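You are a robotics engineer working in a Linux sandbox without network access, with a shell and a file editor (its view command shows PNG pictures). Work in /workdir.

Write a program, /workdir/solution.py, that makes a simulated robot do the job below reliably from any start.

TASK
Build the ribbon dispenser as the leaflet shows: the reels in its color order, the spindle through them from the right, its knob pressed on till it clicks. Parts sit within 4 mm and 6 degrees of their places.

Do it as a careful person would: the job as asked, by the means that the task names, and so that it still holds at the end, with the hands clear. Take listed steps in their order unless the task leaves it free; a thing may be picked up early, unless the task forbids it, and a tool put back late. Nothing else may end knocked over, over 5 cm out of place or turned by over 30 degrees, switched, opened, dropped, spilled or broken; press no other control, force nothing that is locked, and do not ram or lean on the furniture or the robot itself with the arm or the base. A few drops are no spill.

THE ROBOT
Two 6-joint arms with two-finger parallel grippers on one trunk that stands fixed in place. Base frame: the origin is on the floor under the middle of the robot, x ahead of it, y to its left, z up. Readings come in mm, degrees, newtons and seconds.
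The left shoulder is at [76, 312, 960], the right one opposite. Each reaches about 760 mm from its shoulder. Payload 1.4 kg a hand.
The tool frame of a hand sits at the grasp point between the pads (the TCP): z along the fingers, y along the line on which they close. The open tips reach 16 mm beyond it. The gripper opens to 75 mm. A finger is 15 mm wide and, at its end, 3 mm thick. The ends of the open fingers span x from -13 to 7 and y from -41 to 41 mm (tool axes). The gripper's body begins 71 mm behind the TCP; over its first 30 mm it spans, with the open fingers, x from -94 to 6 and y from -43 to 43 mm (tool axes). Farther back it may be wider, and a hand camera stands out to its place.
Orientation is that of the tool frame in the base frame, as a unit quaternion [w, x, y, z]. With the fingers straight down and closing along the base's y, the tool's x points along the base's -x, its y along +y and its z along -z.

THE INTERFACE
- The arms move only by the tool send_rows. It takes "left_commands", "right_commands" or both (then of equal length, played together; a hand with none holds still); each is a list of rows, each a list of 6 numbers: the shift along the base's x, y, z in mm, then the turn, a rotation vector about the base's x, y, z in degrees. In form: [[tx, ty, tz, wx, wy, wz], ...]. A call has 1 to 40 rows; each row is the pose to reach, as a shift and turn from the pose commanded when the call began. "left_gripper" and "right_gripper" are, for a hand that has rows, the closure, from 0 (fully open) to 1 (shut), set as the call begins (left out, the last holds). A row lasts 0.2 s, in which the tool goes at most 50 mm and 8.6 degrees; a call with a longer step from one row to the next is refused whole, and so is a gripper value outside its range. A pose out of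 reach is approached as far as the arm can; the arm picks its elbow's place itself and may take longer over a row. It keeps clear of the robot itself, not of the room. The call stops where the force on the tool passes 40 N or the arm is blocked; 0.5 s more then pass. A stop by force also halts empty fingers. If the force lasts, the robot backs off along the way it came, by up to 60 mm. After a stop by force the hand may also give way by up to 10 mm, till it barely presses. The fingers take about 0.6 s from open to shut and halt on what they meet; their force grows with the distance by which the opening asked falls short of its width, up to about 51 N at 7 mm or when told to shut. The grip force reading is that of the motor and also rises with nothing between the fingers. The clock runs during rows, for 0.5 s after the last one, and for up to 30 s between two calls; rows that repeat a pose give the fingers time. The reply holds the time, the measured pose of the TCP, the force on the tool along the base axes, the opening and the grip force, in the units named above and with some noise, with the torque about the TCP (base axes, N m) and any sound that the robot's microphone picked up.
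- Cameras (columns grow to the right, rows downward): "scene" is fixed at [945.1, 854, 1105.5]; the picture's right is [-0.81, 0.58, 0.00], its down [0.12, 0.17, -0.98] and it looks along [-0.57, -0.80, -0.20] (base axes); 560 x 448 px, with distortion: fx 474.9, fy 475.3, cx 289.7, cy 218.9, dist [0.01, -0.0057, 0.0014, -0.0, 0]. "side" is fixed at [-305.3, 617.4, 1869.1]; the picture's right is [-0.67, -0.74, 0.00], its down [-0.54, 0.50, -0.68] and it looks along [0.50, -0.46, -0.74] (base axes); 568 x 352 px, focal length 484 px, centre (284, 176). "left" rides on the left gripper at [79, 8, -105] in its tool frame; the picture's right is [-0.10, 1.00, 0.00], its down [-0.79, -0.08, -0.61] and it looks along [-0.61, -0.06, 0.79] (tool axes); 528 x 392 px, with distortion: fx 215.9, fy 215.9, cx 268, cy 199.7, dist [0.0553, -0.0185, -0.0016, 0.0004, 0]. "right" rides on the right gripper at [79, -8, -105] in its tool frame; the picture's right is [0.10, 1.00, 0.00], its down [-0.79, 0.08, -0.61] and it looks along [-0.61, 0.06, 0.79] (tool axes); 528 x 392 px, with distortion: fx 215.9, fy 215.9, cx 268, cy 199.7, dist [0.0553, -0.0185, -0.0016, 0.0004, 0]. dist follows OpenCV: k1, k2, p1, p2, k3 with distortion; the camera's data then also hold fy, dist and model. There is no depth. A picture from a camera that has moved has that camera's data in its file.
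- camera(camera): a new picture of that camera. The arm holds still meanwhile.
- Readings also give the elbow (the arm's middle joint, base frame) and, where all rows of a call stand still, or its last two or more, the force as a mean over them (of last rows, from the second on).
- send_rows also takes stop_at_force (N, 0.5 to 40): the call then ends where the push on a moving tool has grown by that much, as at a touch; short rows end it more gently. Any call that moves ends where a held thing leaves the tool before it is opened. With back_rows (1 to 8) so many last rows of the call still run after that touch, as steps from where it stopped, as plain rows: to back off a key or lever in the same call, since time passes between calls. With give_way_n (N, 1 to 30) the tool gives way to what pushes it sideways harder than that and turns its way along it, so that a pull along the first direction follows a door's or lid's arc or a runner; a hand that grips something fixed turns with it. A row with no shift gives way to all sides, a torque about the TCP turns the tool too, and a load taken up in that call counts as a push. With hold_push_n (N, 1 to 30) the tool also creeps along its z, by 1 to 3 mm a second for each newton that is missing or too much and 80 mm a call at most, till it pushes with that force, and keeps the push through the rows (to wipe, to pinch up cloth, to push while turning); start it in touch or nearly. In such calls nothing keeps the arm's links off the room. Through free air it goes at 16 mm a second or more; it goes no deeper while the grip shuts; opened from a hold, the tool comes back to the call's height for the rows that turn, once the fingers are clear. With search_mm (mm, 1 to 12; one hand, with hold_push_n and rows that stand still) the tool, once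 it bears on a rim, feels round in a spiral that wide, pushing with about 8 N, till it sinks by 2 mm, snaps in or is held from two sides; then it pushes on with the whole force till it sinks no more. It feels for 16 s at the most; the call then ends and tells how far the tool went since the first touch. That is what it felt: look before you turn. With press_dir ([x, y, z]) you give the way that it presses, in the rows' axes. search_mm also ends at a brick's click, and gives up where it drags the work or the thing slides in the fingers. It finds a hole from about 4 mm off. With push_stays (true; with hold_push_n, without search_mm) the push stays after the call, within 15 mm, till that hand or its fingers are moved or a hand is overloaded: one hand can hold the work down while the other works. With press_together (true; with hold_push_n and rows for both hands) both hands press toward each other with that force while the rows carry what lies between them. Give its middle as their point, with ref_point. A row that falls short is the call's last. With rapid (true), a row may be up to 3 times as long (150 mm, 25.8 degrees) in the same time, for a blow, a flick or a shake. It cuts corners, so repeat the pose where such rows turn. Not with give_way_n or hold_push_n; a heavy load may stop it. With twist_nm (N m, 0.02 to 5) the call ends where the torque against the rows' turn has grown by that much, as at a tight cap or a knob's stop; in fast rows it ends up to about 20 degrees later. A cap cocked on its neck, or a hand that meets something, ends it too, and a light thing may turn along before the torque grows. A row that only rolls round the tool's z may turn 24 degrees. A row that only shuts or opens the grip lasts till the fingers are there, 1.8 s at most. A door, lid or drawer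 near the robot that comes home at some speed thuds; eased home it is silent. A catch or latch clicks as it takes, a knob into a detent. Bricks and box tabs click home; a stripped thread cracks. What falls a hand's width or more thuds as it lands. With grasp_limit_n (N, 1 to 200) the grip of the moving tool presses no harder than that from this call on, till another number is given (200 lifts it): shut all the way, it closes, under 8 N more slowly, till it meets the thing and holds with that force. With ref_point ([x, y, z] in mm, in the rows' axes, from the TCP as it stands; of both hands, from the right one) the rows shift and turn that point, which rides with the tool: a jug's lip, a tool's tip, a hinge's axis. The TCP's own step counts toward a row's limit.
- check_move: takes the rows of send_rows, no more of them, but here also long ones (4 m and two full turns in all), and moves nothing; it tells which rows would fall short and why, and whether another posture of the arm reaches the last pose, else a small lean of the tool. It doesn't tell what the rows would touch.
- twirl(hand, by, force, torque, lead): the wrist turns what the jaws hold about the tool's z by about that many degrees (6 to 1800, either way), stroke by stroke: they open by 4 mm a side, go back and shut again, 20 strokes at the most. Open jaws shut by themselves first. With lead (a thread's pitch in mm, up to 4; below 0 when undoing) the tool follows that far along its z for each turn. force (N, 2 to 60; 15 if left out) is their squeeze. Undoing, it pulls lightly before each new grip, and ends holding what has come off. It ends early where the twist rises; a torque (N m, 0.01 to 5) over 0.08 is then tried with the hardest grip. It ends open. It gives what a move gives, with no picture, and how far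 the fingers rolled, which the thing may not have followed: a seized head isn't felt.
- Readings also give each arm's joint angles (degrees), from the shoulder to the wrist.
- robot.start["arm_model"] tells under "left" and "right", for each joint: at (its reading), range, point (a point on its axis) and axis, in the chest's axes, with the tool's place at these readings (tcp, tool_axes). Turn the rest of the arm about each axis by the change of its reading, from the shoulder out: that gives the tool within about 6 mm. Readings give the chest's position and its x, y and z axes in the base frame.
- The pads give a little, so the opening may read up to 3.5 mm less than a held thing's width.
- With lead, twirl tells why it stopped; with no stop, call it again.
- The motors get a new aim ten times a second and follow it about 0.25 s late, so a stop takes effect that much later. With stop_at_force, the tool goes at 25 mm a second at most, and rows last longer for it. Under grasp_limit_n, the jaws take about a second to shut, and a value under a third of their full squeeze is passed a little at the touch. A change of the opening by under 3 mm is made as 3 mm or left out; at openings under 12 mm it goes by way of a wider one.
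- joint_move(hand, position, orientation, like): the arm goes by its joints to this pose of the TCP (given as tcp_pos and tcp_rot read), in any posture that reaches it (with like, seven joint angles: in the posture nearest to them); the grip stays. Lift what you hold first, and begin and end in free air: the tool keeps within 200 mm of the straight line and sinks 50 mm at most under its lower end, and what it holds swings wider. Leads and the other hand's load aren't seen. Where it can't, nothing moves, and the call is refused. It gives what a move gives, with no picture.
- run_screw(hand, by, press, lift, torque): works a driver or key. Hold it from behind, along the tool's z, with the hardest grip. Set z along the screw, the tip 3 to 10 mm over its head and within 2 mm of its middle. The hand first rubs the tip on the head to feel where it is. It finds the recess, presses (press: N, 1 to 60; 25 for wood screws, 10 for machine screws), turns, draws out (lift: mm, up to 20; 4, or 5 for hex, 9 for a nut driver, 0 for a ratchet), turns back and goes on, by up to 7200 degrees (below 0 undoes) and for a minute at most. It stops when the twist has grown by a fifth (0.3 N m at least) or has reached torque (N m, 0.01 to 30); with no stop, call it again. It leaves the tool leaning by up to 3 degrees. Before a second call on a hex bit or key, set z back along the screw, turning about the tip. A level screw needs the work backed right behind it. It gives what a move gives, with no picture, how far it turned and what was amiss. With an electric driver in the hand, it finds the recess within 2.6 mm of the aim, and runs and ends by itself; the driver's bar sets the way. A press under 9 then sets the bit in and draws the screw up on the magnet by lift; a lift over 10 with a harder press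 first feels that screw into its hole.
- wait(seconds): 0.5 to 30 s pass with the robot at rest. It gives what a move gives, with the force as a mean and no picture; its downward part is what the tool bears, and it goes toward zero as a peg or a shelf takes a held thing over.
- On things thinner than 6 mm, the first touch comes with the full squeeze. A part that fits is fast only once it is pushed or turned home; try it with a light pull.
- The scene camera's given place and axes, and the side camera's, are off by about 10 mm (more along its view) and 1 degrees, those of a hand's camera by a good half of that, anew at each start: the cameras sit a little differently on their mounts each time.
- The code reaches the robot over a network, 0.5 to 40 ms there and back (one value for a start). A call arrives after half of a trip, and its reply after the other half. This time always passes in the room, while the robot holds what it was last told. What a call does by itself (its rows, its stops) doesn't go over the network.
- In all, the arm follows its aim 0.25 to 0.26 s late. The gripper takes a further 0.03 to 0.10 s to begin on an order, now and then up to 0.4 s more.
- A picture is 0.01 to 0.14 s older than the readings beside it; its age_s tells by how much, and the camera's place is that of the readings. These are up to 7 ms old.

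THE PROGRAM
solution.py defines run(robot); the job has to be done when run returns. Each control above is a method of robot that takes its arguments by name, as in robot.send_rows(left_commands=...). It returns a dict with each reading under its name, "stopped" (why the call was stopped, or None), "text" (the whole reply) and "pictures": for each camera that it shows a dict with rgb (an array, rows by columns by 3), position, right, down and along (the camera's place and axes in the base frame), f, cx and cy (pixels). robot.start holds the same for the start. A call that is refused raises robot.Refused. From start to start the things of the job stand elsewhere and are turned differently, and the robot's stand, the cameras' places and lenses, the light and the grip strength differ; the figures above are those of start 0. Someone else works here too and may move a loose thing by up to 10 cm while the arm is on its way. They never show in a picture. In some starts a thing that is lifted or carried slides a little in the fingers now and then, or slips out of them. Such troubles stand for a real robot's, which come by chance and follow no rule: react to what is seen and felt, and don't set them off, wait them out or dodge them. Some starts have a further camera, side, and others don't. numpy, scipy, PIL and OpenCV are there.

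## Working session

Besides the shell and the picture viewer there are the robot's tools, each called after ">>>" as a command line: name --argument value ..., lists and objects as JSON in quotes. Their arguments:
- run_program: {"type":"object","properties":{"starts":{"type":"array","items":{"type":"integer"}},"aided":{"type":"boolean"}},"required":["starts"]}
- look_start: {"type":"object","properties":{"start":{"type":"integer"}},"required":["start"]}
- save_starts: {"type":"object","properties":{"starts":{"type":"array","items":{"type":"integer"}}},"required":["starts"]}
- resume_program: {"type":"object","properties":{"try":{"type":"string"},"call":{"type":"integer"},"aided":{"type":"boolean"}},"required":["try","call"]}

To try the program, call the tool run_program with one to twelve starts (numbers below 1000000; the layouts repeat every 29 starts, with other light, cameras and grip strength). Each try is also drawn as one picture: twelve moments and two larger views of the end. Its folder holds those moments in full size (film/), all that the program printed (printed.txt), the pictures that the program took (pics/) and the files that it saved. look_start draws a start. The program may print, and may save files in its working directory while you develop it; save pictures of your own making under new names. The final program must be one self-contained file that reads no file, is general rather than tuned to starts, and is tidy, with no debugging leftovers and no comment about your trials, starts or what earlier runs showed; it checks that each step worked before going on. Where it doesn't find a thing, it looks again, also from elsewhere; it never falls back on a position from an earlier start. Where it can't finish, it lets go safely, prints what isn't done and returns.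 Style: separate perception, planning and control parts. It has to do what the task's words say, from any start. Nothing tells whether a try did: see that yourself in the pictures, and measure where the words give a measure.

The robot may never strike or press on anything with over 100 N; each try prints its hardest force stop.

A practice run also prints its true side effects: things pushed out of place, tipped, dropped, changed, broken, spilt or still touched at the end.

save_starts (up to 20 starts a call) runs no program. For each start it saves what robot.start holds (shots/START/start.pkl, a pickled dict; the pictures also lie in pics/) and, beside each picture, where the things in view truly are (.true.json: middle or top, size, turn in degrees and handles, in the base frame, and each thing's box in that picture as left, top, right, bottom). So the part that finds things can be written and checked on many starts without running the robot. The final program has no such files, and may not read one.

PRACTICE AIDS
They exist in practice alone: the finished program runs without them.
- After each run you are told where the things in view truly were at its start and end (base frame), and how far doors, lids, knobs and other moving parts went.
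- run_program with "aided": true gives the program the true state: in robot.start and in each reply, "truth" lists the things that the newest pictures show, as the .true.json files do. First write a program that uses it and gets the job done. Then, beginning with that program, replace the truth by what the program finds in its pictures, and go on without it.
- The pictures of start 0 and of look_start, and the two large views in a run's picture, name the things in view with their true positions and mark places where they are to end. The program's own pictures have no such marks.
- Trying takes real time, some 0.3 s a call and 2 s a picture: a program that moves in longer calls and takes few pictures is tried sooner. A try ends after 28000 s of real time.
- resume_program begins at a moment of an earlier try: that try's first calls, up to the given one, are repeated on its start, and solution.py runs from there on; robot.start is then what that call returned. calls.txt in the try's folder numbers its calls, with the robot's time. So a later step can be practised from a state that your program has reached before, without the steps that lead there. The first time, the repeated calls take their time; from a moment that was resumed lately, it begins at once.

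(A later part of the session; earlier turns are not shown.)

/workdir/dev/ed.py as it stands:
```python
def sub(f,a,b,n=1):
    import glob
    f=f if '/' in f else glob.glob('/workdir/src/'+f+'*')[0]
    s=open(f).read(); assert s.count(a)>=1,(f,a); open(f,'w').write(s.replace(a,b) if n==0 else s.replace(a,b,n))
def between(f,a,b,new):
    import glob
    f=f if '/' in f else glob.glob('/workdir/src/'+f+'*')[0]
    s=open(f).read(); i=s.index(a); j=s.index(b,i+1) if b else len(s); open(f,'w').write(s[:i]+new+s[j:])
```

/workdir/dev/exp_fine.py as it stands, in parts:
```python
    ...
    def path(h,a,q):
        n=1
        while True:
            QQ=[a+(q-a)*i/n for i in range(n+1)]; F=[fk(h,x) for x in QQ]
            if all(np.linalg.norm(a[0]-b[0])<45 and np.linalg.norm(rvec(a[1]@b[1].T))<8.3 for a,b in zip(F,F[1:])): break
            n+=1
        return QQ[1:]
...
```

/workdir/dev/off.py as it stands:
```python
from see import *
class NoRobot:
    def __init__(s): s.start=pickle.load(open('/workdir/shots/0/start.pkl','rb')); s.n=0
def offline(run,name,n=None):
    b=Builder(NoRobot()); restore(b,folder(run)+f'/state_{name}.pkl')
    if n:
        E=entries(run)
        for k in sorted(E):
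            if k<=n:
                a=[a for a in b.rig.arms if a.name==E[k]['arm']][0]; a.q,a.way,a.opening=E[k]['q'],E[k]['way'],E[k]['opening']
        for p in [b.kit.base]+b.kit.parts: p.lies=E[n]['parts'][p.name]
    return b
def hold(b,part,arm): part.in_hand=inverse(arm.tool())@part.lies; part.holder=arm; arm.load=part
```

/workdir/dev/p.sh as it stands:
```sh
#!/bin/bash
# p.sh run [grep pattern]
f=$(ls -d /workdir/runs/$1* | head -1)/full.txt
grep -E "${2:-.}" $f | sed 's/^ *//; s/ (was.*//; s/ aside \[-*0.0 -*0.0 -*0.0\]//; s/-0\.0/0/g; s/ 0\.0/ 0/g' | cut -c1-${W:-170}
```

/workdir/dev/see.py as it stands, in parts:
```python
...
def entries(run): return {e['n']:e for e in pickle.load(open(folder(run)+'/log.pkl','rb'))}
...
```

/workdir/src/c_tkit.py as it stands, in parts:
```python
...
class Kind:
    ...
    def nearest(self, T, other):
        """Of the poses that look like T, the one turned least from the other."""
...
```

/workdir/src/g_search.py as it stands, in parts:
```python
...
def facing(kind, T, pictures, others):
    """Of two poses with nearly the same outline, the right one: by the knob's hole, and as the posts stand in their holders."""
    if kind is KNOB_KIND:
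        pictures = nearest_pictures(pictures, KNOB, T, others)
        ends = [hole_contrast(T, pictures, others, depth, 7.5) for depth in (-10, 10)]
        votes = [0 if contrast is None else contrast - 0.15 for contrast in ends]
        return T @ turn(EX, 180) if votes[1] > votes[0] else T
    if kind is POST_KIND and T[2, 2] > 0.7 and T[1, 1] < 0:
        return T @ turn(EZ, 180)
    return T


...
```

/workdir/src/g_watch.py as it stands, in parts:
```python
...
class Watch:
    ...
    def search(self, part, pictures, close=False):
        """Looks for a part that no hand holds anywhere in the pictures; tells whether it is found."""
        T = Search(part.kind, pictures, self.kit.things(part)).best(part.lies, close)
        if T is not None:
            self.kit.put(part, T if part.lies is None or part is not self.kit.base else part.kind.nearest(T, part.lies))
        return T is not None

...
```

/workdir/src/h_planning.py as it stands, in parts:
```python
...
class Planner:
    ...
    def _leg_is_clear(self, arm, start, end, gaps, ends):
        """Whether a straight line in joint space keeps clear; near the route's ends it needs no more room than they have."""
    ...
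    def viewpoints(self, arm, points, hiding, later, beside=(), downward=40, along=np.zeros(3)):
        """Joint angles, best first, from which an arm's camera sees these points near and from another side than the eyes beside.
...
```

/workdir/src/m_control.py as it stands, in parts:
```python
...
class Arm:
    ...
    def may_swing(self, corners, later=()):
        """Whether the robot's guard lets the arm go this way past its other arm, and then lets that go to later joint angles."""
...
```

View /workdir/view/a.png

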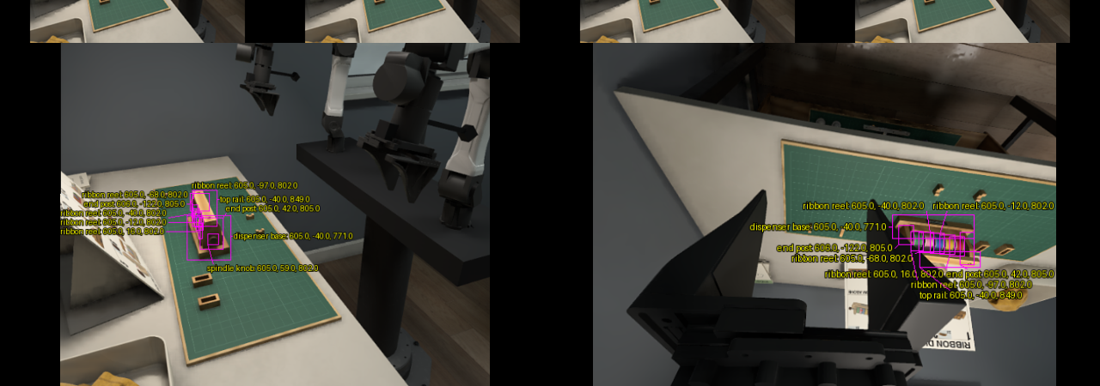

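>>> run_program --starts '[87,76,66,67,64,75,84,100,82,68]' --aided true

```text
start 87: the program ran to its end; ended at 1157 s after 597 calls; force stops 0; side effects: none; picture: runs/041_start87/film.png
truly, at the start (base frame, mm): dispenser base middle [555.0, -37.0, 771.0], turned -91.0 degrees; end post middle [606.0, 163.0, 799.0], turned -91.0 degrees; end post middle [607.0, 243.0, 799.0], turned -91.0 degrees; ribbon reel middle [538.0, -252.0, 760.0], turned -142.0 degrees; ribbon reel middle [434.0, 305.0, 760.0], turned -18.0 degrees; ribbon reel middle [498.0, -377.0, 760.0], turned -14.0 degrees; ribbon reel middle [392.0, 164.0, 760.0], turned 178.0 degrees; ribbon reel middle [519.0, 195.0, 760.0], turned 43.0 degrees; reel spindle middle [409.0, -41.0, 765.0], turned 179.0 degrees; top rail middle [680.0, -375.0, 753.0], turned 81.0 degrees; spindle knob middle [360.0, -240.0, 759.0], turned -75.0 degrees; ribbon dispenser board middle [515.0, -36.0, 752.0], turned -91.0 degrees
truly, at the end (base frame, mm): dispenser base middle [555.0, -37.0, 771.0], turned -90.0 degrees; end post middle [554.0, -118.0, 805.0], turned -90.0 degrees; end post middle [556.0, 45.0, 805.0], turned -90.0 degrees; ribbon reel middle [555.0, 20.0, 802.0], turned 180.0 degrees; ribbon reel middle [555.0, -8.0, 802.0], turned 0.0 degrees; ribbon reel middle [555.0, -36.0, 802.0], turned 0.0 degrees; ribbon reel middle [555.0, -64.0, 802.0], turned 180.0 degrees; ribbon reel middle [554.0, -93.0, 802.0], turned 180.0 degrees; reel spindle middle [555.0, -40.0, 802.0], turned 180.0 degrees; top rail middle [555.0, -36.0, 849.0], turned 90.0 degrees; spindle knob middle [556.0, 63.0, 802.0], turned 0.0 degrees
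calls 597 pictures 141 real 1077
seated: ['rig', 'lef', 'red', 'yel', 'blu', 'pin', 'gre', 'spi', 'kno', 'top']

start 76: the program ran to its end; ended at 1330 s after 655 calls; force stops 0; side effects: none; picture: runs/041_start76/film.png
truly, at the start (base frame, mm): dispenser base middle [555.0, -90.0, 771.0], turned -90.0 degrees; end post middle [605.0, 110.0, 799.0], turned -90.0 degrees; end post middle [605.0, 190.0, 799.0], turned -90.0 degrees; ribbon reel middle [478.0, -277.0, 760.0], turned -169.0 degrees; ribbon reel middle [455.0, 306.0, 760.0], turned 95.0 degrees; ribbon reel middle [455.0, -472.0, 760.0], turned 4.0 degrees; ribbon reel middle [367.0, 145.0, 760.0], turned 8.0 degrees; ribbon reel middle [508.0, 176.0, 760.0], turned 100.0 degrees; reel spindle middle [409.0, -95.0, 765.0], turned -180.0 degrees; top rail middle [673.0, -353.0, 755.0], turned 89.0 degrees; spindle knob middle [359.0, -302.0, 759.0], turned -31.0 degrees
truly, at the end (base frame, mm): dispenser base middle [555.0, -90.0, 771.0], turned -90.0 degrees; end post middle [555.0, -172.0, 805.0], turned -90.0 degrees; end post middle [555.0, -8.0, 805.0], turned -90.0 degrees; ribbon reel middle [555.0, -33.0, 802.0], turned 0.0 degrees; ribbon reel middle [555.0, -61.0, 803.0], turned -180.0 degrees; ribbon reel middle [555.0, -89.0, 802.0], turned 0.0 degrees; ribbon reel middle [555.0, -117.0, 802.0], turned -180.0 degrees; ribbon reel middle [555.0, -146.0, 802.0], turned -180.0 degrees; reel spindle middle [555.0, -94.0, 802.0], turned -180.0 degrees; top rail middle [555.0, -90.0, 849.0], turned -90.0 degrees; spindle knob middle [555.0, 8.0, 802.0], turned 0.0 degrees
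green reel: no clear way is found for the right arm
calls 655 pictures 157 real 1203
seated: ['rig', 'lef', 'red', 'yel', 'blu', 'pin', 'gre', 'spi', 'kno', 'top']

start 66: the program ran to its end; ended at 2670 s after 1799 calls; force stops 0; side effects: none; picture: runs/041_start66/film.png
truly, at the start (base frame, mm): dispenser base middle [610.0, -91.0, 771.0], turned -90.0 degrees; end post middle [659.0, 110.0, 799.0], turned -90.0 degrees; end post middle [658.0, 190.0, 799.0], turned -90.0 degrees; ribbon reel middle [535.0, -290.0, 760.0], turned -133.0 degrees; ribbon reel middle [475.0, 256.0, 760.0], turned 52.0 degrees; ribbon reel middle [500.0, -479.0, 760.0], turned 177.0 degrees; ribbon reel middle [439.0, 111.0, 760.0], turned -124.0 degrees; ribbon reel middle [563.0, 159.0, 760.0], turned -122.0 degrees; reel spindle middle [465.0, -97.0, 765.0], turned -180.0 degrees; top rail middle [723.0, -242.0, 755.0], turned -83.0 degrees; spindle knob middle [455.0, -343.0, 759.0], turned -135.0 degrees
truly, at the end (base frame, mm): dispenser base middle [610.0, -91.0, 771.0], turned -90.0 degrees; end post middle [609.0, -9.0, 805.0], turned 90.0 degrees; end post middle [610.0, -173.0, 805.0], turned 90.0 degrees; ribbon reel middle [611.0, -147.0, 802.0], turned -180.0 degrees; ribbon reel middle [610.0, -119.0, 802.0], turned 0.0 degrees; ribbon reel middle [610.0, -91.0, 802.0], turned -180.0 degrees; ribbon reel middle [610.0, -63.0, 803.0], turned -179.0 degrees; ribbon reel middle [610.0, -34.0, 802.0], turned 0.0 degrees; reel spindle middle [610.0, -85.0, 802.0], turned -180.0 degrees; top rail middle [723.0, -242.0, 755.0], turned -83.0 degrees; spindle knob middle [470.0, -212.0, 759.0], turned 82.0 degrees
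knob: the knob comes no nearer its seat
knob: the knob comes no nearer its seat
knob: the knob comes no nearer its seat
knob: the knob comes no nearer its seat
knob: the knob comes no nearer its seat
knob: the knob comes no nearer its seat
GIVEUP too many setbacks with the knob
calls 1799 pictures 486 real 2171
seated: ['rig', 'lef', 'red', 'yel', 'blu', 'pin', 'gre', 'spi']

start 67: the program ran to its end; ended at 1256 s after 647 calls; force stops 0; side effects: none; picture: runs/041_start67/film.png
truly, at the start (base frame, mm): dispenser base middle [555.0, -140.0, 771.0], turned -90.0 degrees; end post middle [605.0, 60.0, 799.0], turned -90.0 degrees; end post middle [605.0, 140.0, 799.0], turned -90.0 degrees; ribbon reel middle [546.0, -335.0, 760.0], turned 2.0 degrees; ribbon reel middle [472.0, 229.0, 760.0], turned -142.0 degrees; ribbon reel middle [563.0, -462.0, 760.0], turned -5.0 degrees; ribbon reel middle [378.0, 45.0, 760.0], turned -135.0 degrees; ribbon reel middle [510.0, 110.0, 760.0], turned -122.0 degrees; reel spindle middle [409.0, -146.0, 765.0], turned -180.0 degrees; top rail middle [691.0, -482.0, 753.0], turned -107.0 degrees; spindle knob middle [406.0, -425.0, 759.0], turned 161.0 degrees; ribbon dispenser board middle [515.0, -140.0, 752.0], turned -90.0 degrees
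truly, at the end (base frame, mm): dispenser base middle [555.0, -140.0, 771.0], turned -90.0 degrees; end post middle [555.0, -222.0, 805.0], turned -90.0 degrees; end post middle [555.0, -58.0, 805.0], turned -90.0 degrees; ribbon reel middle [555.0, -84.0, 802.0], turned 0.0 degrees; ribbon reel middle [555.0, -112.0, 802.0], turned 177.0 degrees; ribbon reel middle [555.0, -139.0, 802.0], turned -180.0 degrees; ribbon reel middle [555.0, -167.0, 802.0], turned -180.0 degrees; ribbon reel middle [555.0, -195.0, 802.0], turned 0.0 degrees; reel spindle middle [555.0, -143.0, 802.0], turned -180.0 degrees; top rail middle [556.0, -140.0, 849.0], turned -90.0 degrees; spindle knob middle [555.0, -41.0, 802.0], turned -180.0 degrees; ribbon dispenser board middle [515.0, -140.0, 752.0], turned -90.0 degrees
calls 647 pictures 153 real 1161
seated: ['rig', 'lef', 'red', 'yel', 'blu', 'pin', 'gre', 'spi', 'kno', 'top']

start 64: the program ran to its end; ended at 1215 s after 638 calls; force stops 0; side effects: none; picture: runs/041_start64/film.png
truly, at the start (base frame, mm): dispenser base middle [501.0, -133.0, 771.0], turned -90.0 degrees; end post middle [551.0, 67.0, 799.0], turned -90.0 degrees; end post middle [551.0, 147.0, 799.0], turned -90.0 degrees; ribbon reel middle [529.0, -317.0, 760.0], turned 47.0 degrees; ribbon reel middle [412.0, 205.0, 760.0], turned -108.0 degrees; ribbon reel middle [504.0, -511.0, 760.0], turned 65.0 degrees; ribbon reel middle [367.0, 31.0, 760.0], turned 28.0 degrees; ribbon reel middle [456.0, 117.0, 760.0], turned -122.0 degrees; reel spindle middle [355.0, -138.0, 765.0], turned 180.0 degrees; top rail middle [639.0, -478.0, 752.0], turned 105.0 degrees; spindle knob middle [376.0, -406.0, 759.0], turned -155.0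 degrees; ribbon dispenser board middle [461.0, -133.0, 752.0], turned -90.0 degrees
truly, at the end (base frame, mm): dispenser base middle [501.0, -133.0, 771.0], turned -90.0 degrees; end post middle [501.0, -214.0, 805.0], turned -90.0 degrees; end post middle [501.0, -51.0, 805.0], turned -90.0 degrees; ribbon reel middle [501.0, -77.0, 802.0], turned -1.0 degrees; ribbon reel middle [501.0, -104.0, 802.0], turned 180.0 degrees; ribbon reel middle [501.0, -132.0, 802.0], turned 180.0 degrees; ribbon reel middle [501.0, -160.0, 802.0], turned 0.0 degrees; ribbon reel middle [501.0, -188.0, 802.0], turned 180.0 degrees; reel spindle middle [501.0, -136.0, 802.0], turned -180.0 degrees; top rail middle [501.0, -132.0, 849.0], turned -89.0 degrees; spindle knob middle [501.0, -34.0, 802.0], turned 0.0 degrees; ribbon dispenser board middle [461.0, -133.0, 752.0], turned -90.0 degrees
green reel: no clear way is found for the right arm
green reel: no clear way is found for the right arm
green reel: no clear way is found for the right arm
calls 638 pictures 145 real 1149
seated: ['rig', 'lef', 'red', 'yel', 'blu', 'pin', 'gre', 'spi', 'kno', 'top']

start 75: the program ran to its end; ended at 1223 s after 632 calls; force stops 0; side effects: none; picture: runs/041_start75/film.png
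truly, at the start (base frame, mm): dispenser base middle [555.0, -90.0, 771.0], turned -90.0 degrees; end post middle [605.0, 110.0, 799.0], turned -90.0 degrees; end post middle [605.0, 190.0, 799.0], turned -90.0 degrees; ribbon reel middle [540.0, -264.0, 760.0], turned 176.0 degrees; ribbon reel middle [444.0, 255.0, 760.0], turned -8.0 degrees; ribbon reel middle [545.0, -422.0, 760.0], turned -158.0 degrees; ribbon reel middle [379.0, 107.0, 760.0], turned 99.0 degrees; ribbon reel middle [510.0, 160.0, 760.0], turned -122.0 degrees; reel spindle middle [409.0, -95.0, 765.0], turned -180.0 degrees; top rail middle [637.0, -418.0, 763.0], turned -80.0 degrees; spindle knob middle [426.0, -306.0, 759.0], turned -134.0 degrees
truly, at the end (base frame, mm): dispenser base middle [555.0, -90.0, 771.0], turned -90.0 degrees; end post middle [555.0, -172.0, 805.0], turned -90.0 degrees; end post middle [555.0, -8.0, 805.0], turned -90.0 degrees; ribbon reel middle [555.0, -33.0, 802.0], turned 0.0 degrees; ribbon reel middle [555.0, -62.0, 803.0], turned -1.0 degrees; ribbon reel middle [555.0, -89.0, 802.0], turned 0.0 degrees; ribbon reel middle [555.0, -117.0, 802.0], turned -180.0 degrees; ribbon reel middle [555.0, -145.0, 802.0], turned 0.0 degrees; reel spindle middle [555.0, -93.0, 802.0], turned -180.0 degrees; top rail middle [555.0, -90.0, 849.0], turned 90.0 degrees; spindle knob middle [555.0, 9.0, 802.0], turned 0.0 degrees
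calls 632 pictures 145 real 1153
seated: ['rig', 'lef', 'red', 'yel', 'blu', 'pin', 'gre', 'spi', 'kno', 'top']

start 84: the program ran to its end; ended at 1118 s after 593 calls; force stops 0; side effects: none; picture: runs/041_start84/film.png
truly, at the start (base frame, mm): dispenser base middle [555.0, 10.0, 771.0], turned -90.0 degrees; end post middle [605.0, 210.0, 799.0], turned -90.0 degrees; end post middle [605.0, 290.0, 799.0], turned -90.0 degrees; ribbon reel middle [549.0, -172.0, 760.0], turned 103.0 degrees; ribbon reel middle [419.0, 331.0, 760.0], turned -126.0 degrees; ribbon reel middle [551.0, -303.0, 760.0], turned -98.0 degrees; ribbon reel middle [367.0, 222.0, 760.0], turned -179.0 degrees; ribbon reel middle [510.0, 260.0, 760.0], turned -122.0 degrees; reel spindle middle [409.0, 5.0, 765.0], turned -180.0 degrees; top rail middle [652.0, -258.0, 762.0], turned 98.0 degrees; spindle knob middle [415.0, -230.0, 759.0], turned 90.0 degrees
truly, at the end (base frame, mm): dispenser base middle [555.0, 10.0, 771.0], turned -90.0 degrees; end post middle [555.0, -72.0, 805.0], turned -90.0 degrees; end post middle [555.0, 92.0, 805.0], turned -90.0 degrees; ribbon reel middle [555.0, 67.0, 802.0], turned -180.0 degrees; ribbon reel middle [555.0, 38.0, 802.0], turned 0.0 degrees; ribbon reel middle [555.0, 11.0, 802.0], turned -180.0 degrees; ribbon reel middle [555.0, -17.0, 802.0], turned -180.0 degrees; ribbon reel middle [555.0, -46.0, 803.0], turned 0.0 degrees; reel spindle middle [555.0, 6.0, 802.0], turned 180.0 degrees; top rail middle [555.0, 10.0, 849.0], turned -90.0 degrees; spindle knob middle [555.0, 109.0, 802.0], turned 180.0 degrees
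calls 593 pictures 137 real 1079
seated: ['rig', 'lef', 'red', 'yel', 'blu', 'pin', 'gre', 'spi', 'kno', 'top']

start 100: the program ran to its end; ended at 2761 s after 1860 calls; force stops 0; side effects: none; picture: runs/041_start100/film.png
truly, at the start (base frame, mm): dispenser base middle [605.0, -40.0, 771.0], turned -90.0 degrees; end post middle [655.0, 160.0, 799.0], turned -90.0 degrees; end post middle [655.0, 240.0, 799.0], turned -90.0 degrees; ribbon reel middle [565.0, -260.0, 760.0], turned 90.0 degrees; ribbon reel middle [501.0, 351.0, 760.0], turned 30.0 degrees; ribbon reel middle [523.0, -400.0, 760.0], turned 162.0 degrees; ribbon reel middle [475.0, 160.0, 760.0], turned -159.0 degrees; ribbon reel middle [578.0, 196.0, 760.0], turned 72.0 degrees; reel spindle middle [459.0, -45.0, 765.0], turned -180.0 degrees; top rail middle [640.0, -301.0, 760.0], turned 82.0 degrees; spindle knob middle [496.0, -276.0, 759.0], turned 60.0 degrees; ribbon dispenser board middle [565.0, -40.0, 752.0], turned -90.0 degrees
truly, at the end (base frame, mm): dispenser base middle [605.0, -40.0, 771.0], turned -90.0 degrees; end post middle [605.0, 42.0, 805.0], turned 90.0 degrees; end post middle [605.0, -122.0, 805.0], turned 90.0 degrees; ribbon reel middle [605.0, -96.0, 802.0], turned -180.0 degrees; ribbon reel middle [605.0, -68.0, 803.0], turned 0.0 degrees; ribbon reel middle [605.0, -40.0, 802.0], turned -180.0 degrees; ribbon reel middle [605.0, -13.0, 802.0], turned 0.0 degrees; ribbon reel middle [605.0, 17.0, 802.0], turned 0.0 degrees; reel spindle middle [605.0, -34.0, 802.0], turned -180.0 degrees; top rail middle [640.0, -301.0, 760.0], turned 82.0 degrees; spindle knob middle [466.0, -240.0, 759.0], turned -21.0 degrees
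knob: the knob comes no nearer its seat
knob: the knob comes no nearer its seat
knob: the knob comes no nearer its seat
knob: the knob comes no nearer its seat
knob: the knob comes no nearer its seat
knob: the knob comes no nearer its seat
GIVEUP too many setbacks with the knob
calls 1860 pictures 488 real 2202
seated: ['rig', 'lef', 'red', 'yel', 'blu', 'pin', 'gre', 'spi']

start 82: the program ran to its end; ended at 1193 s after 631 calls; force stops 0; side effects: none; picture: runs/041_start82/film.png
truly, at the start (base frame, mm): dispenser base middle [605.0, -140.0, 771.0], turned -90.0 degrees; end post middle [655.0, 60.0, 799.0], turned -90.0 degrees; end post middle [655.0, 140.0, 799.0], turned -90.0 degrees; ribbon reel middle [532.0, -311.0, 760.0], turned -162.0 degrees; ribbon reel middle [474.0, 225.0, 760.0], turned -47.0 degrees; ribbon reel middle [533.0, -512.0, 760.0], turned -130.0 degrees; ribbon reel middle [426.0, 61.0, 760.0], turned -100.0 degrees; ribbon reel middle [560.0, 110.0, 760.0], turned -122.0 degrees; reel spindle middle [459.0, -146.0, 765.0], turned -180.0 degrees; top rail middle [753.0, -483.0, 757.0], turned -12.0 degrees; spindle knob middle [437.0, -404.0, 759.0], turned 62.0 degrees; ribbon dispenser board middle [565.0, -140.0, 752.0], turned -90.0 degrees
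truly, at the end (base frame, mm): dispenser base middle [605.0, -140.0, 771.0], turned -90.0 degrees; end post middle [605.0, -222.0, 805.0], turned -90.0 degrees; end post middle [605.0, -58.0, 805.0], turned -90.0 degrees; ribbon reel middle [605.0, -84.0, 802.0], turned 180.0 degrees; ribbon reel middle [605.0, -111.0, 803.0], turned 0.0 degrees; ribbon reel middle [605.0, -140.0, 802.0], turned 180.0 degrees; ribbon reel middle [605.0, -168.0, 802.0], turned 0.0 degrees; ribbon reel middle [605.0, -196.0, 802.0], turned 180.0 degrees; reel spindle middle [605.0, -143.0, 802.0], turned 180.0 degrees; top rail middle [605.0, -140.0, 849.0], turned 90.0 degrees; spindle knob middle [605.0, -41.0, 802.0], turned 0.0 degrees
blue reel: the blue reel is 63 mm and 0 degrees from where it was
spindle: no picture shows whether the spindle goes in
calls 631 pictures 160 real 1135
seated: ['rig', 'lef', 'red', 'yel', 'blu', 'pin', 'gre', 'spi', 'kno', 'top']

start 68: the program ran to its end; ended at 1205 s after 620 calls; force stops 0; side effects: none; picture: runs/041_start68/film.png
truly, at the start (base frame, mm): dispenser base middle [498.0, -133.0, 771.0], turned -90.0 degrees; end post middle [548.0, 67.0, 799.0], turned -90.0 degrees; end post middle [548.0, 147.0, 799.0], turned -90.0 degrees; ribbon reel middle [488.0, -318.0, 760.0], turned 82.0 degrees; ribbon reel middle [426.0, 266.0, 760.0], turned 103.0 degrees; ribbon reel middle [473.0, -437.0, 760.0], turned 158.0 degrees; ribbon reel middle [343.0, 100.0, 760.0], turned -169.0 degrees; ribbon reel middle [453.0, 117.0, 760.0], turned -122.0 degrees; reel spindle middle [352.0, -138.0, 765.0], turned 180.0 degrees; top rail middle [617.0, -449.0, 756.0], turned 133.0 degrees; spindle knob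 middle [390.0, -340.0, 759.0], turned -74.0 degrees; ribbon dispenser board middle [458.0, -133.0, 752.0], turned -90.0 degrees
truly, at the end (base frame, mm): dispenser base middle [498.0, -133.0, 771.0], turned -90.0 degrees; end post middle [498.0, -215.0, 805.0], turned -90.0 degrees; end post middle [498.0, -51.0, 805.0], turned -90.0 degrees; ribbon reel middle [498.0, -77.0, 802.0], turned 180.0 degrees; ribbon reel middle [498.0, -105.0, 802.0], turned 180.0 degrees; ribbon reel middle [498.0, -133.0, 802.0], turned 180.0 degrees; ribbon reel middle [498.0, -161.0, 802.0], turned 180.0 degrees; ribbon reel middle [498.0, -189.0, 802.0], turned 180.0 degrees; reel spindle middle [498.0, -137.0, 802.0], turned 180.0 degrees; top rail middle [498.0, -133.0, 849.0], turned -90.0 degrees; spindle knob middle [498.0, -35.0, 802.0], turned 180.0 degrees; ribbon dispenser board middle [458.0, -133.0, 752.0], turned -90.0 degrees
green reel: no clear way is found for the right arm
green reel: no clear way is found for the right arm
green reel: no clear way is found for the right arm
calls 620 pictures 151 real 1139
seated: ['rig', 'lef', 'red', 'yel', 'blu', 'pin', 'gre', 'spi', 'kno', 'top']
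```

```bash
cd /workdir && for r in 66 100; do dev/p.sh 041_start$r | head -14 | cut -c1-170; done; grep -n "def frame" -A8 src/a_geometry.py; cd dev; cat > t.py <<'E'
from off import *
for run in ['041_start66','041_start100','041_start82','041_start87','041_start76','041_start67','041_start64','041_start75','041_start84','041_start68']:
    E=entries(run); print(run,[(n,np.round(e['parts']['base'][:2,1],2)) for n,e in list(E.items())[:3] if e['parts']['base'] is not None])
E
python3 t.py
```

```text
[40] base at [40.6 -0.1 0]
[40] top rail at [151.4 -152.1 6.0]
[40] right post at [88.9 200.2 48.0]
[40] left post at [90.2 280.1 48.0]
[40] red reel at [-37.1 -199.0 11.0]
[40] yellow reel at [-93.3 347.1 11.0]
[40] blue reel at [-73.2 -387.7 11.0]
[40] pink reel at [-130.1 203.1 11.0]
[40] green reel at [-5.5 249.9 11.0]
[40] spindle at [-107.1 -100.2 16.0]
[40] knob at [-117.2 -250.8 10.0]
== saved survey call 40 t 78 real 176
[40] PLAN right post: left w12 yaw-0 tilt50 mat to right w12 at [-60.0 120.0 48.0] cost 0  2.0s
[48] grasped, opening 11.5
[40] base at [40.6 0.1 0]
[40] top rail at [75.1 -261.7 10.8]
[40] right post at [89.9 199.9 48.0]
[40] left post at [89.9 280.2 48.0]
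[40] red reel at [0 -220.0 11.0]
[40] yellow reel at [-64.2 390.9 11.0]
[40] blue reel at [-42.2 -359.8 11.0]
[40] pink reel at [-90.2 200.1 11.0]
[40] green reel at [12.8 236.1 11.0]
[40] spindle at [-106.1 -100.4 16.0]
[40] knob at [-68.9 -235.9 10.0]
== saved survey call 40 t 78 real 166
[40] PLAN right post: left w12 yaw-1 tilt40 mat to left w12 at [-100.0 280.0 48.0] cost 0  0.6s
[51] grasped, opening 11.5
94:def frame(z, y):
95-    """Axes with the given z and a y as near as possible to the given one."""
96-    x = unit(np.cross(y, z))
97-    z = np.broadcast_to(unit(z), x.shape)
98-    return np.stack([x, np.cross(z, x), z], -1)
99-
100-
101-def spiral(axis, count):
102-    """Points spread evenly over the plane across an axis, from its middle outward; the second lies 1 from the first."""
041_start66 [(44, array([ 0., -1.])), (46, array([ 0., -1.])), (50, array([ 0., -1.]))]
041_start100 [(44, array([-0., -1.])), (46, array([-0., -1.])), (53, array([-0., -1.]))]
041_start82 [(44, array([-0.,  1.])), (46, array([-0.,  1.])), (52, array([-0.,  1.]))]
041_start87 [(44, array([0., 1.])), (46, array([0., 1.])), (49, array([0., 1.]))]
041_start76 [(44, array([0., 1.])), (46, array([0., 1.])), (50, array([0., 1.]))]
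041_start67 [(44, array([0., 1.])), (46, array([0., 1.])), (51, array([0., 1.]))]
041_start64 [(44, array([0., 1.])), (46, array([0., 1.])), (53, array([0., 1.]))]
041_start75 [(44, array([0., 1.])), (46, array([0., 1.])), (50, array([0., 1.]))]
041_start84 [(44, array([-0.,  1.])), (46, array([-0.,  1.])), (50, array([-0.,  1.]))]
041_start68 [(44, array([0., 1.])), (46, array([0., 1.])), (50, array([0., 1.]))]
```

```bash
cd /workdir && python3 - <<'E'
import sys; sys.path.insert(0,'dev')
from ed import *
sub('g_watch','self.kit.put(part, T if part.lies is None or part is not self.kit.base else part.kind.nearest(T, part.lies))','self.kit.put(part, T)')
sub('g_search','''"""Of two poses with nearly the same outline, the right one: by the knob's hole, and as the posts stand in their holders."""
''','''"""Of two poses with nearly the same outline, the right one: by the knob's hole, and with the left of base and posts to the robot's left."""
''')
sub('g_search','if kind is POST_KIND and T[2, 2] > 0.7 and T[1, 1] < 0:','if kind in (BASE_KIND, POST_KIND) and T[2, 2] > 0.7 and T[1, 1] < 0:')
E
cat src/h_planning.py; for r in 64 68 76; do dev/p.sh 041_start$r | grep -B4 -A6 "no clear way" | cut -c1-170; echo; done
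```

```text
# ======================================================================================
# Planning: keeping clear, routes, viewpoints, and how each part gets to its seat
# ======================================================================================

# A shape to keep clear of, with an extra margin for what is not known about it.
Obstacle = namedtuple("Obstacle", "shape pose margin")

BOARD_HALF = np.array([160.0, 420.0])
BOARD, TABLE, TUB, PAPERS, WALL = (Shape([(box(*spans), "grey")], skin_step=400) for spans in (
    ([-160, 160], [-420, 420], [-60, 0]), ([-215, 900], [-900, 900], [-90, TABLE_TOP]), ([0, 500], [460, 900], [TABLE_TOP, 90]),
    ([230, 600], [-900, -480], [TABLE_TOP, 15]), ([-900, 900], [-900, -660], [-90, 900])))
BENCH = [Obstacle(shape, np.eye(4), margin) for shape, margin in ((BOARD, 0), (TABLE, 0), (TUB, 5), (PAPERS, 0), (WALL, 0), (LEAFLET, 3))]
TRUNK = Shape([(box([-200, 140], [-400, 400], [780, 860]), "grey")]
              + [(lathe((35, 860), (35, 1000), count=8) + [60, 300 * side, 0], "grey") for side in (1, -1)], skin_step=200)
FAR, SLIDE = 30.0, 12.0


def aimed(place, yaw=0, tilt=0, roll=0):
    """A tool pose with the fingers down, tilted away from the robot, swung round by yaw and rolled about the fingers."""
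    return shifted(turn(EZ, yaw) @ turn(EY, -tilt) @ turn(EZ, roll) @ turn(EY, 180), place)


def backed(tool, distance):
    return tool @ pose(-distance * EZ)


def hand_bodies(tool, opening):
    """The shapes of a hand; what lies farther from the fingertips is less sure to be where it is meant to be."""
    return [Obstacle(shape, T, 0 if shape in FINGERS.values() else 6) for shape, T in hand_shapes(tool, opening)]


def arm_bodies(arm, q, opening, load=None, as_read=False):
    """The shapes of an arm at one set of joint angles or at many, with a part in its hand.

    as_read places them as the robot's own guard against its other arm does: by the readings, in its base frame.
    """
    frames = chain(arm.side, q) if as_read else arm.model.frames(q)
    tool = frames[..., 6, :, :]
    links = [Obstacle(WRIST_LINK, frames[..., 3, :, :], 6), Obstacle(FOREARM_LINK, frames[..., 2, :, :], 6)]
    return hand_bodies(tool, opening) + links + ([Obstacle(load.shape, tool @ load.in_hand, 0)] if load else [])


def clearance(bodies, obstacles):
    """For bodies that each have a stack of poses: how far they keep from the obstacles at each, up to about FAR."""
    count = len(bodies[0].pose)
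    gaps = np.full(count, FAR)
    middles = np.array([apply(body.pose, [body.shape.middle])[:, 0] for body in bodies])
    reach = np.array([body.shape.radius + body.margin for body in bodies])[:, None]
    for shape, T, margin in obstacles if count else ():
        back = inverse(T)
        least = shape.distance(apply(back, middles), 400.0) - reach - margin
        for k in np.flatnonzero((least < gaps).any(1)):
            rows = np.flatnonzero((least[k] < gaps) & (gaps > -4))
            if len(rows):
                margins = margin + bodies[k].margin
                distances = shape.distance(apply(back @ bodies[k].pose[rows], bodies[k].shape.cloud), FAR + margins)
                gaps[rows] = np.minimum(gaps[rows], distances.min(1) - margins)
    return gaps


def shortfall(value, least, wanted):
    """A cost that is nothing from the wanted value up, grows below it, and is endless under the least."""
    return np.where(value < least, np.inf, 3 * np.clip((wanted - value) / (wanted - least), 0, 1) ** 2)


class Planner:
    """Plans moves for the rig's arms among the things of the kit."""

    def __init__(self, rig, kit):
        self.rig, self.kit = rig, kit
        self.random = np.random.default_rng(0)

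    def obstacles(self, arm, *without):
        """What an arm has to keep clear of, but for the other arm and some parts. Seated reels give a little."""
        parts = [part for part in [self.kit.base] + self.kit.parts if part.lies is not None and not part.holder and part not in without]
        return ([Obstacle(part.shape, part.lies, -3 if part.seated and part in self.kit.reels else 0) for part in parts]
                + [Obstacle(shape, np.eye(4), 0) for shape in FIXTURES] + BENCH + [Obstacle(TRUNK, arm.model.stand, 14)])

    def other_arm(self, arm, margin=6, later=(), as_read=False):
        """The other arm's shapes as it stands, and at joint angles that it will have later."""
        other = self.rig.other(arm)
        return [body._replace(margin=body.margin + margin) for q in [other.q, *later]
                for body in arm_bodies(other, q, other.opening, None if as_read else other.load, as_read)]

    def gauge(self, arm, margin=6, later=()):
        """A function that gives the arm's clearance from everything for a stack of joint angles. A held part may have slid down."""
        obstacles, guarded = self.obstacles(arm) + self.other_arm(arm, margin, later), self.other_arm(arm, margin, later, True)
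        near = origin(chain(-arm.side, self.rig.other(arm).q)[6])

        def gaps(q):
            bodies = arm_bodies(arm, q, arm.opening, arm.load)
            bodies += [bodies[-1]._replace(pose=shifted(bodies[-1].pose, -SLIDE * EZ))] if arm.load else []
            result = clearance(bodies, obstacles)
            rows = (norm(origin(chain(arm.side, q)[:, 6]) - near) > 90) & (result > -4)
            result[rows] = np.minimum(result[rows], clearance(arm_bodies(arm, q[rows], arm.opening, as_read=True), guarded))
            return result
        return gaps

    def rest(self, arm):
        """Joint angles at which an arm is out of the way."""
        return joints_for(arm.side, aimed([300, 380 * arm.side, 1020], 0, 15))[0]

    def _leg_is_clear(self, arm, start, end, gaps, ends):
        """Whether a straight line in joint space keeps clear; near the route's ends it needs no more room than they have."""
        tools = chain(arm.side, np.linspace(start, end, 5))[:, 6]
        count = int(max(norm(np.diff(origin(tools), axis=0)).sum() / 14, abs(end - start).max() / 4)) + 2
        q = np.linspace(start, end, count)
        places = origin(arm.model.frames(q)[:, 6])
        climb = 0.3 if arm.load else 0.1
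        return (gaps(q) >= np.min([np.minimum(gap - 1 + climb * norm(places - place), 16) for place, gap in ends], 0)).all()

    def route(self, arm, goal):
        """Corners in joint space of a clear way to the goal, or None."""
        gaps, both = self.gauge(arm), np.array([arm.q, goal])
        tools = arm.model.frames(both)[:, 6]
        ends = list(zip(origin(tools), gaps(both)))
        if ends[1][1] < -2:
            return None

        def beside(k):
            poses = np.array([shifted(backed(tools[k], back), up * EZ) for back, up in ((0, 40), (40, 20), (0, 90), (60, 80), (30, 160))])
            return [[]] + [[q] for q in arm.model.joints_for(poses)[arm.model.room(poses) > 2]]

        middles = both.mean(0) + self.random.normal(size=(25, 6)) * [20, 20, 20, 30, 25, 40]
        middles = [[q] for q in np.vstack([self.rest(arm), middles]) if joint_room(q) > 5]
        ways = [first + middle + last + [goal] for first in beside(0) for last in beside(1) for middle in [[]] + middles]
        ways.sort(key=lambda way: abs(np.diff([arm.q] + way, axis=0) * [3, 3, 3, 1, 1, 0.5]).max(1).sum() + 15 * len(way))
        known, refused = {}, 0
        for way in ways:
            legs = [(a.tobytes() + b.tobytes(), a, b) for a, b in zip([arm.q] + way, way)]
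            if all(known.get(key, True) for key, _, _ in legs) and len(known) < 250 and refused < 5:
                for key, a, b in legs:
                    if key not in known:
                        known[key] = self._leg_is_clear(arm, a, b, gaps, ends)
                    if not known[key]:
                        break
                else:
                    if arm.may_swing(way):
                        return way
                    refused += 1
        return None

    def viewpoints(self, arm, points, hiding, later, beside=(), downward=40, along=np.zeros(3)):
        """Joint angles, best first, from which an arm's camera sees these points near and from another side than the eyes beside.

        later are joint angles that the other arm will need; along is a direction whose measure hardly matters.
        """
        middle, across = points.mean(0), np.eye(3) - 0.8 * np.outer(along, along)
        size = norm(points - middle).max()
        azimuth, height, distance = np.radians(np.mgrid[0:360:15, 15:80:12, 0:4].reshape(3, -1))
        distance = max(185, 2.2 * size) + np.degrees(distance) * 58
        outward = np.c_[np.cos(azimuth) * np.cos(height), np.sin(azimuth) * np.cos(height), np.sin(height)]
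        eyes = middle + outward * distance[:, None]
        offs = np.array([turn(EZ, roll) @ turn(EY, aside) @ turn(EX, -off) for roll in (0, -35, 35) for aside in (0, -18, 18) for off in (17, 26)])
        tools = pose(eyes, frame(-outward, EZ))[:, None] @ offs @ inverse(arm.model.mount)
        room = arm.model.room(tools)
        cost = shortfall(room, 4, 12) / 6 + np.log(distance / 185)[:, None] * 2 + ((np.degrees(height) - downward) / 35)[:, None] ** 2
        cost += np.linspace(0, 0.2, len(offs))
        gaps = self.gauge(arm, 20, later)
        for shape, T, margin in self.obstacles(arm) + self.other_arm(arm, 20, later):
            cost[shape.distance(apply(inverse(T), eyes), 100.0) < 45 + margin] = np.inf
        for k in np.flatnonzero(np.isfinite(cost).any(1)):
            hidden = np.zeros(len(points), bool)
            for shape, T in hiding:
                hidden |= shape.hides(apply(inverse(T), eyes[k]), apply(inverse(T), points), 2)
            alike = max([1 - np.sin(np.radians(angle_between(across @ outward[k], across @ (eye - middle)))) for eye in beside], default=0)
            cost[k] += 4 * hidden.mean() + 2.5 * alike + 0.1 * np.argsort(np.argsort(cost[k]))
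        order = np.argsort(cost, axis=None)[:min(np.isfinite(cost).sum(), 2400)]
        for first in range(0, len(order), 60):
            q = arm.model.joints_for(tools.reshape(-1, 4, 4)[order[first:first + 60]])
            yield from q[gaps(q) > 14]
[333] PLAN green reel: left w56 yaw-44 tilt0 air to right w22 at [-45.0 194.0 108.6] cost 0.7  1.0s
[342] grasped, opening 55.1
[359] grasped, opening 21.8
[360] PLAN green reel: right w22 yaw37 tilt54 direct cost 0  0.1s
green reel: no clear way is found for the right arm
[362] PLAN green reel: right w22 yaw37 tilt54 direct cost 0  0s
green reel: no clear way is found for the right arm
[362] PLAN green reel: right w22 yaw37 tilt54 direct cost 0  0s
green reel: no clear way is found for the right arm
[362] PLAN green reel: right w22 yaw37 tilt54 direct cost 0  0s
[370] measured tips [0.1 1.3 64.5] turn [0.1 0 0.3] base [-0.3 0.3 0.1]
[373] aimed in 3, J2, hover 4.5 tips [-1.1 -0.4 19.0] turn [-0.3 0 0.2]
[375] measured tips [-0.1 -0.4 22.7] turn [-0.1 0 -0.1] base [0.2 -0.1 -0.1]
[380] aimed in 5, J2, hover 5.7 tips [0.6 -0.2 19.0] turn [-0.1 0 0.2]
[381] line -> tips [-0.4 0.1 8.9] turn [-0.2 0 -0.3] F [-1.6 -0.8 -2.2]

[312] PLAN green reel: left w56 yaw-51 tilt0 air to right w22 at [-100.0 180.4 145.9] cost 0.7  0.8s
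[321] grasped, opening 55.1
[337] grasped, opening 21.8
[338] PLAN green reel: right w22 yaw15 tilt52 direct cost 0  0.1s
green reel: no clear way is found for the right arm
[340] PLAN green reel: right w22 yaw15 tilt52 direct cost 0  0s
green reel: no clear way is found for the right arm
[340] PLAN green reel: right w22 yaw15 tilt52 direct cost 0  0s
green reel: no clear way is found for the right arm
[340] PLAN green reel: right w22 yaw15 tilt52 direct cost 0  0s
[348] measured tips [0.1 -1.0 63.1] turn [0.1 0 0] base [0 0.4 0]
[350] aimed in 2, J2, hover 5.1 tips [-0.4 0.4 19.0] turn [0.3 0 0]
[352] measured tips [1.0 -0.3 23.9] turn [0.4 0 -0.3] base [0 -0.2 0]
[355] aimed in 3, J2, hover 3.4 tips [0 0.2 19.0] turn [0.5 0 0.2]
[356] line -> tips [-0.6 0 9.3] turn [0.1 0 0.1] F [0.6 0.5 -0.9]

[328] PLAN green reel: left w56 yaw57 tilt15 air to right w22 at [-100.0 126.8 109.2] cost 1.1  0.9s
[335] grasped, opening 55.3
[352] grasped, opening 21.7
[353] PLAN green reel: right w22 yaw85 tilt49 direct cost 0  0s
green reel: no clear way is found for the right arm
[355] PLAN green reel: right w22 yaw85 tilt49 direct cost 0  0.1s
[363] measured tips [-0.8 2.4 64.9] turn [0.3 0 0] base [-0.2 0.4 -0.1]
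[364] aimed in 1, J2, hover 3.7 tips [-1.3 0 19.0] turn [-0.1 0 0]
[366] measured tips [-0.8 -0.6 22.3] turn [0 0 -0.4] base [0.0 -0.2 0.2]
[367] aimed in 1, J2, hover 4.7 tips [-0.3 -0.1 19.0] turn [0.2 0 -0.4]
[368] line -> tips [-0.9 0.2 9.9] turn [0 0 0.1] F [1.5 1.4 -1.5]
```

```bash
cd /workdir && python3 - <<'E'
import sys; sys.path.insert(0,'dev')
from ed import *
sub('h_planning','''    def _leg_is_clear(self, arm, start, end, gaps, ends):
        """Whether a straight line in joint space keeps clear; near the route's ends it needs no more room than they have."""''','''    def _leg_is_clear(self, arm, start, end, gaps, ends, climb):
        """Whether a straight line in joint space keeps clear. From the route's ends on, the room that it needs climbs at this rate."""''')
sub('h_planning','''        climb = 0.3 if arm.load else 0.1
''','')
between('h_planning','        known, refused = {}, 0','    def viewpoints(','''        for climb in (0.3, 0.18, 0.1) if arm.load else (0.1,):
            way = self._first_clear(arm, ways, partial(self._leg_is_clear, arm, gaps=gaps, ends=ends, climb=climb))
            if way is not None:
                return way
        return None

    def _first_clear(self, arm, ways, is_clear):
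        """The first of some ways whose legs are all clear, and which the robot's own guard allows."""
        known, refused = {}, 0
        for way in ways:
            legs = [(a.tobytes() + b.tobytes(), a, b) for a, b in zip([arm.q] + way, way)]
            if all(known.get(key, True) for key, _, _ in legs) and len(known) < 250 and refused < 5:
                for key, a, b in legs:
                    if key not in known:
                        known[key] = is_clear(a, b)
                    if not known[key]:
                        break
                else:
                    if arm.may_swing(way):
                        return way
                    refused += 1
        return None

''')
E
dev/p.sh 041_start82 | grep -B8 -A14 "no picture shows" | cut -c1-170; dev/p.sh 041_start66 | grep -A30 "SEATED spindle" | cut -c1-170
```

```text
[418] line -> tips [-143.9 0 -6.6] turn [0 0 -0.4] F [1.9 0.1 0]
[426] measured tips [0.4 -206.1 -3.7] turn [0.2 0 -0.3] base [-0.2 0.3 -0.1]
[427] aimed in 1, J1, hover 6.3 tips [-0.3 -187.5 0.4] turn [0.1 0 -0.2]
[433] measured tips [1.0 -193.8 0.6] turn [0.1 0 -0.4] base [-0.1 0.2 0.1]
[433] aimed in 0, J1, hover 6.3 tips [0.2 -187.5 0.6] turn [0.1 0 -0.4]
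[434] line -> tips [0.6 -179.3 -0.3] turn [0.0 0 -0.3] F [0.8 -0.2 -0.6]
[436] base hidden
[436] measured tips [1.1 -179.2 -0.6] turn [0.0 0 -0.3] base [0.0 0 0]
spindle: no picture shows whether the spindle goes in
[439] line -> tips [1.0 -201.5 -1.2] turn [-0.3 0 -0.1] F [-0.8 -0.5 -1.9]
[439] PLAN spindle: right w24 yaw1 tilt59 direct cost 0  0.2s
[446] measured tips [-0.9 -206.0 -0.4] turn [0.0 0 0] base [0.3 -0.2 0]
[450] aimed in 4, J1, hover 4.2 tips [-0.2 -187.5 0.2] turn [0.3 0 0]
[456] measured tips [-0.8 -191.1 1.0] turn [0.4 0 0.3] base [0.2 0 0]
[457] aimed in 1, J1, hover 4.4 tips [0 -187.5 0.6] turn [0.1 0 0.3]
[458] line -> tips [-0.2 -180.3 0] turn [-0.1 0 -0.1] F [4.6 -1.2 -0.5]
[460] measured tips [-0.1 -180.3 -0.1] turn [0 0 -0.1] base [0 0.2 0]
[461] line -> tips [-0.2 -28.4 -0.7] turn [-0.1 0 0.2] F [-0.4 -0.1 -0.3]
[462] aimed in 2, J1, hover 4.8 tips [-1.8 -23.5 -0.3] turn [0.0 0 0.1]
[464] measured tips [1.1 -28.2 -0.1] turn [0.0 0 -0.2] base [-0.4 -0.6 0.3]
[464] aimed in 0, J1, hover 4.7 tips [-0.8 -23.5 -0.1] turn [0.0 0 -0.2]
[465] line -> tips [0.6 -14.6 1.0] turn [0.1 0 0] F [-1.1 -0.1 -0.9]
[467] measured tips [0.5 -14.9 0.7] turn [0.1 0 -0.1] base [0.0 0.2 0.1]
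[497] NOT SEEN SEATED spindle tips [-0.1 -0.3 -1.0] turn [0 0 0.2] base [-0.2 -0.1 179.7]
== saved 7 call 507 t 970 real 957
[515] knob moved [0.5 -0.7 0 0 0 5.3]
[515] PLAN knob: right w24 yaw64 tilt0 ASIDE cost 0.4  1.5s
[523] grasped, opening 22.7
[533] PLAN knob: right w24 yaw2 tilt0 ASIDE cost 0.4  0.9s
[542] grasped, opening 22.7
[552] PLAN knob: right w24 yaw-41 tilt0 ASIDE cost 0.4  0.9s
[561] grasped, opening 22.0
[563] knob held moved [-1.1 0.8 -1.6 -0.9 -1.3 0]
[571] PLAN knob: right w24 yaw-53 tilt0 ASIDE cost 0.4  1.1s
[578] grasped, opening 22.0
[588] PLAN knob: right w24 yaw-43 tilt0 ASIDE cost 0.4  0.9s
[595] grasped, opening 22.0
[605] PLAN knob: right w24 yaw-35 tilt0 ASIDE cost 0.4  1.0s
[612] grasped, opening 22.3
[622] PLAN knob: right w24 yaw12 tilt0 ASIDE cost 0.4  0.9s
[630] grasped, opening 22.3
[640] PLAN knob: right w24 yaw-30 tilt0 ASIDE cost 0.4  1.0s
[647] grasped, opening 22.0
[657] PLAN knob: right w24 yaw29 tilt0 ASIDE cost 0.4  1.2s
[664] grasped, opening 22.3
knob: the knob comes no nearer its seat
[678] PLAN knob: right w24 yaw-25 tilt0 ASIDE cost 0.4  0.9s
[685] grasped, opening 22.0
[695] PLAN knob: right w24 yaw-25 tilt0 ASIDE cost 0.4  0.9s
[702] grasped, opening 22.0
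[712] PLAN knob: right w24 yaw5 tilt0 ASIDE cost 0.4  0.9s
[719] grasped, opening 22.0
[729] PLAN knob: right w24 yaw-43 tilt0 ASIDE cost 0.4  0.9s
[737] grasped, opening 22.3
```

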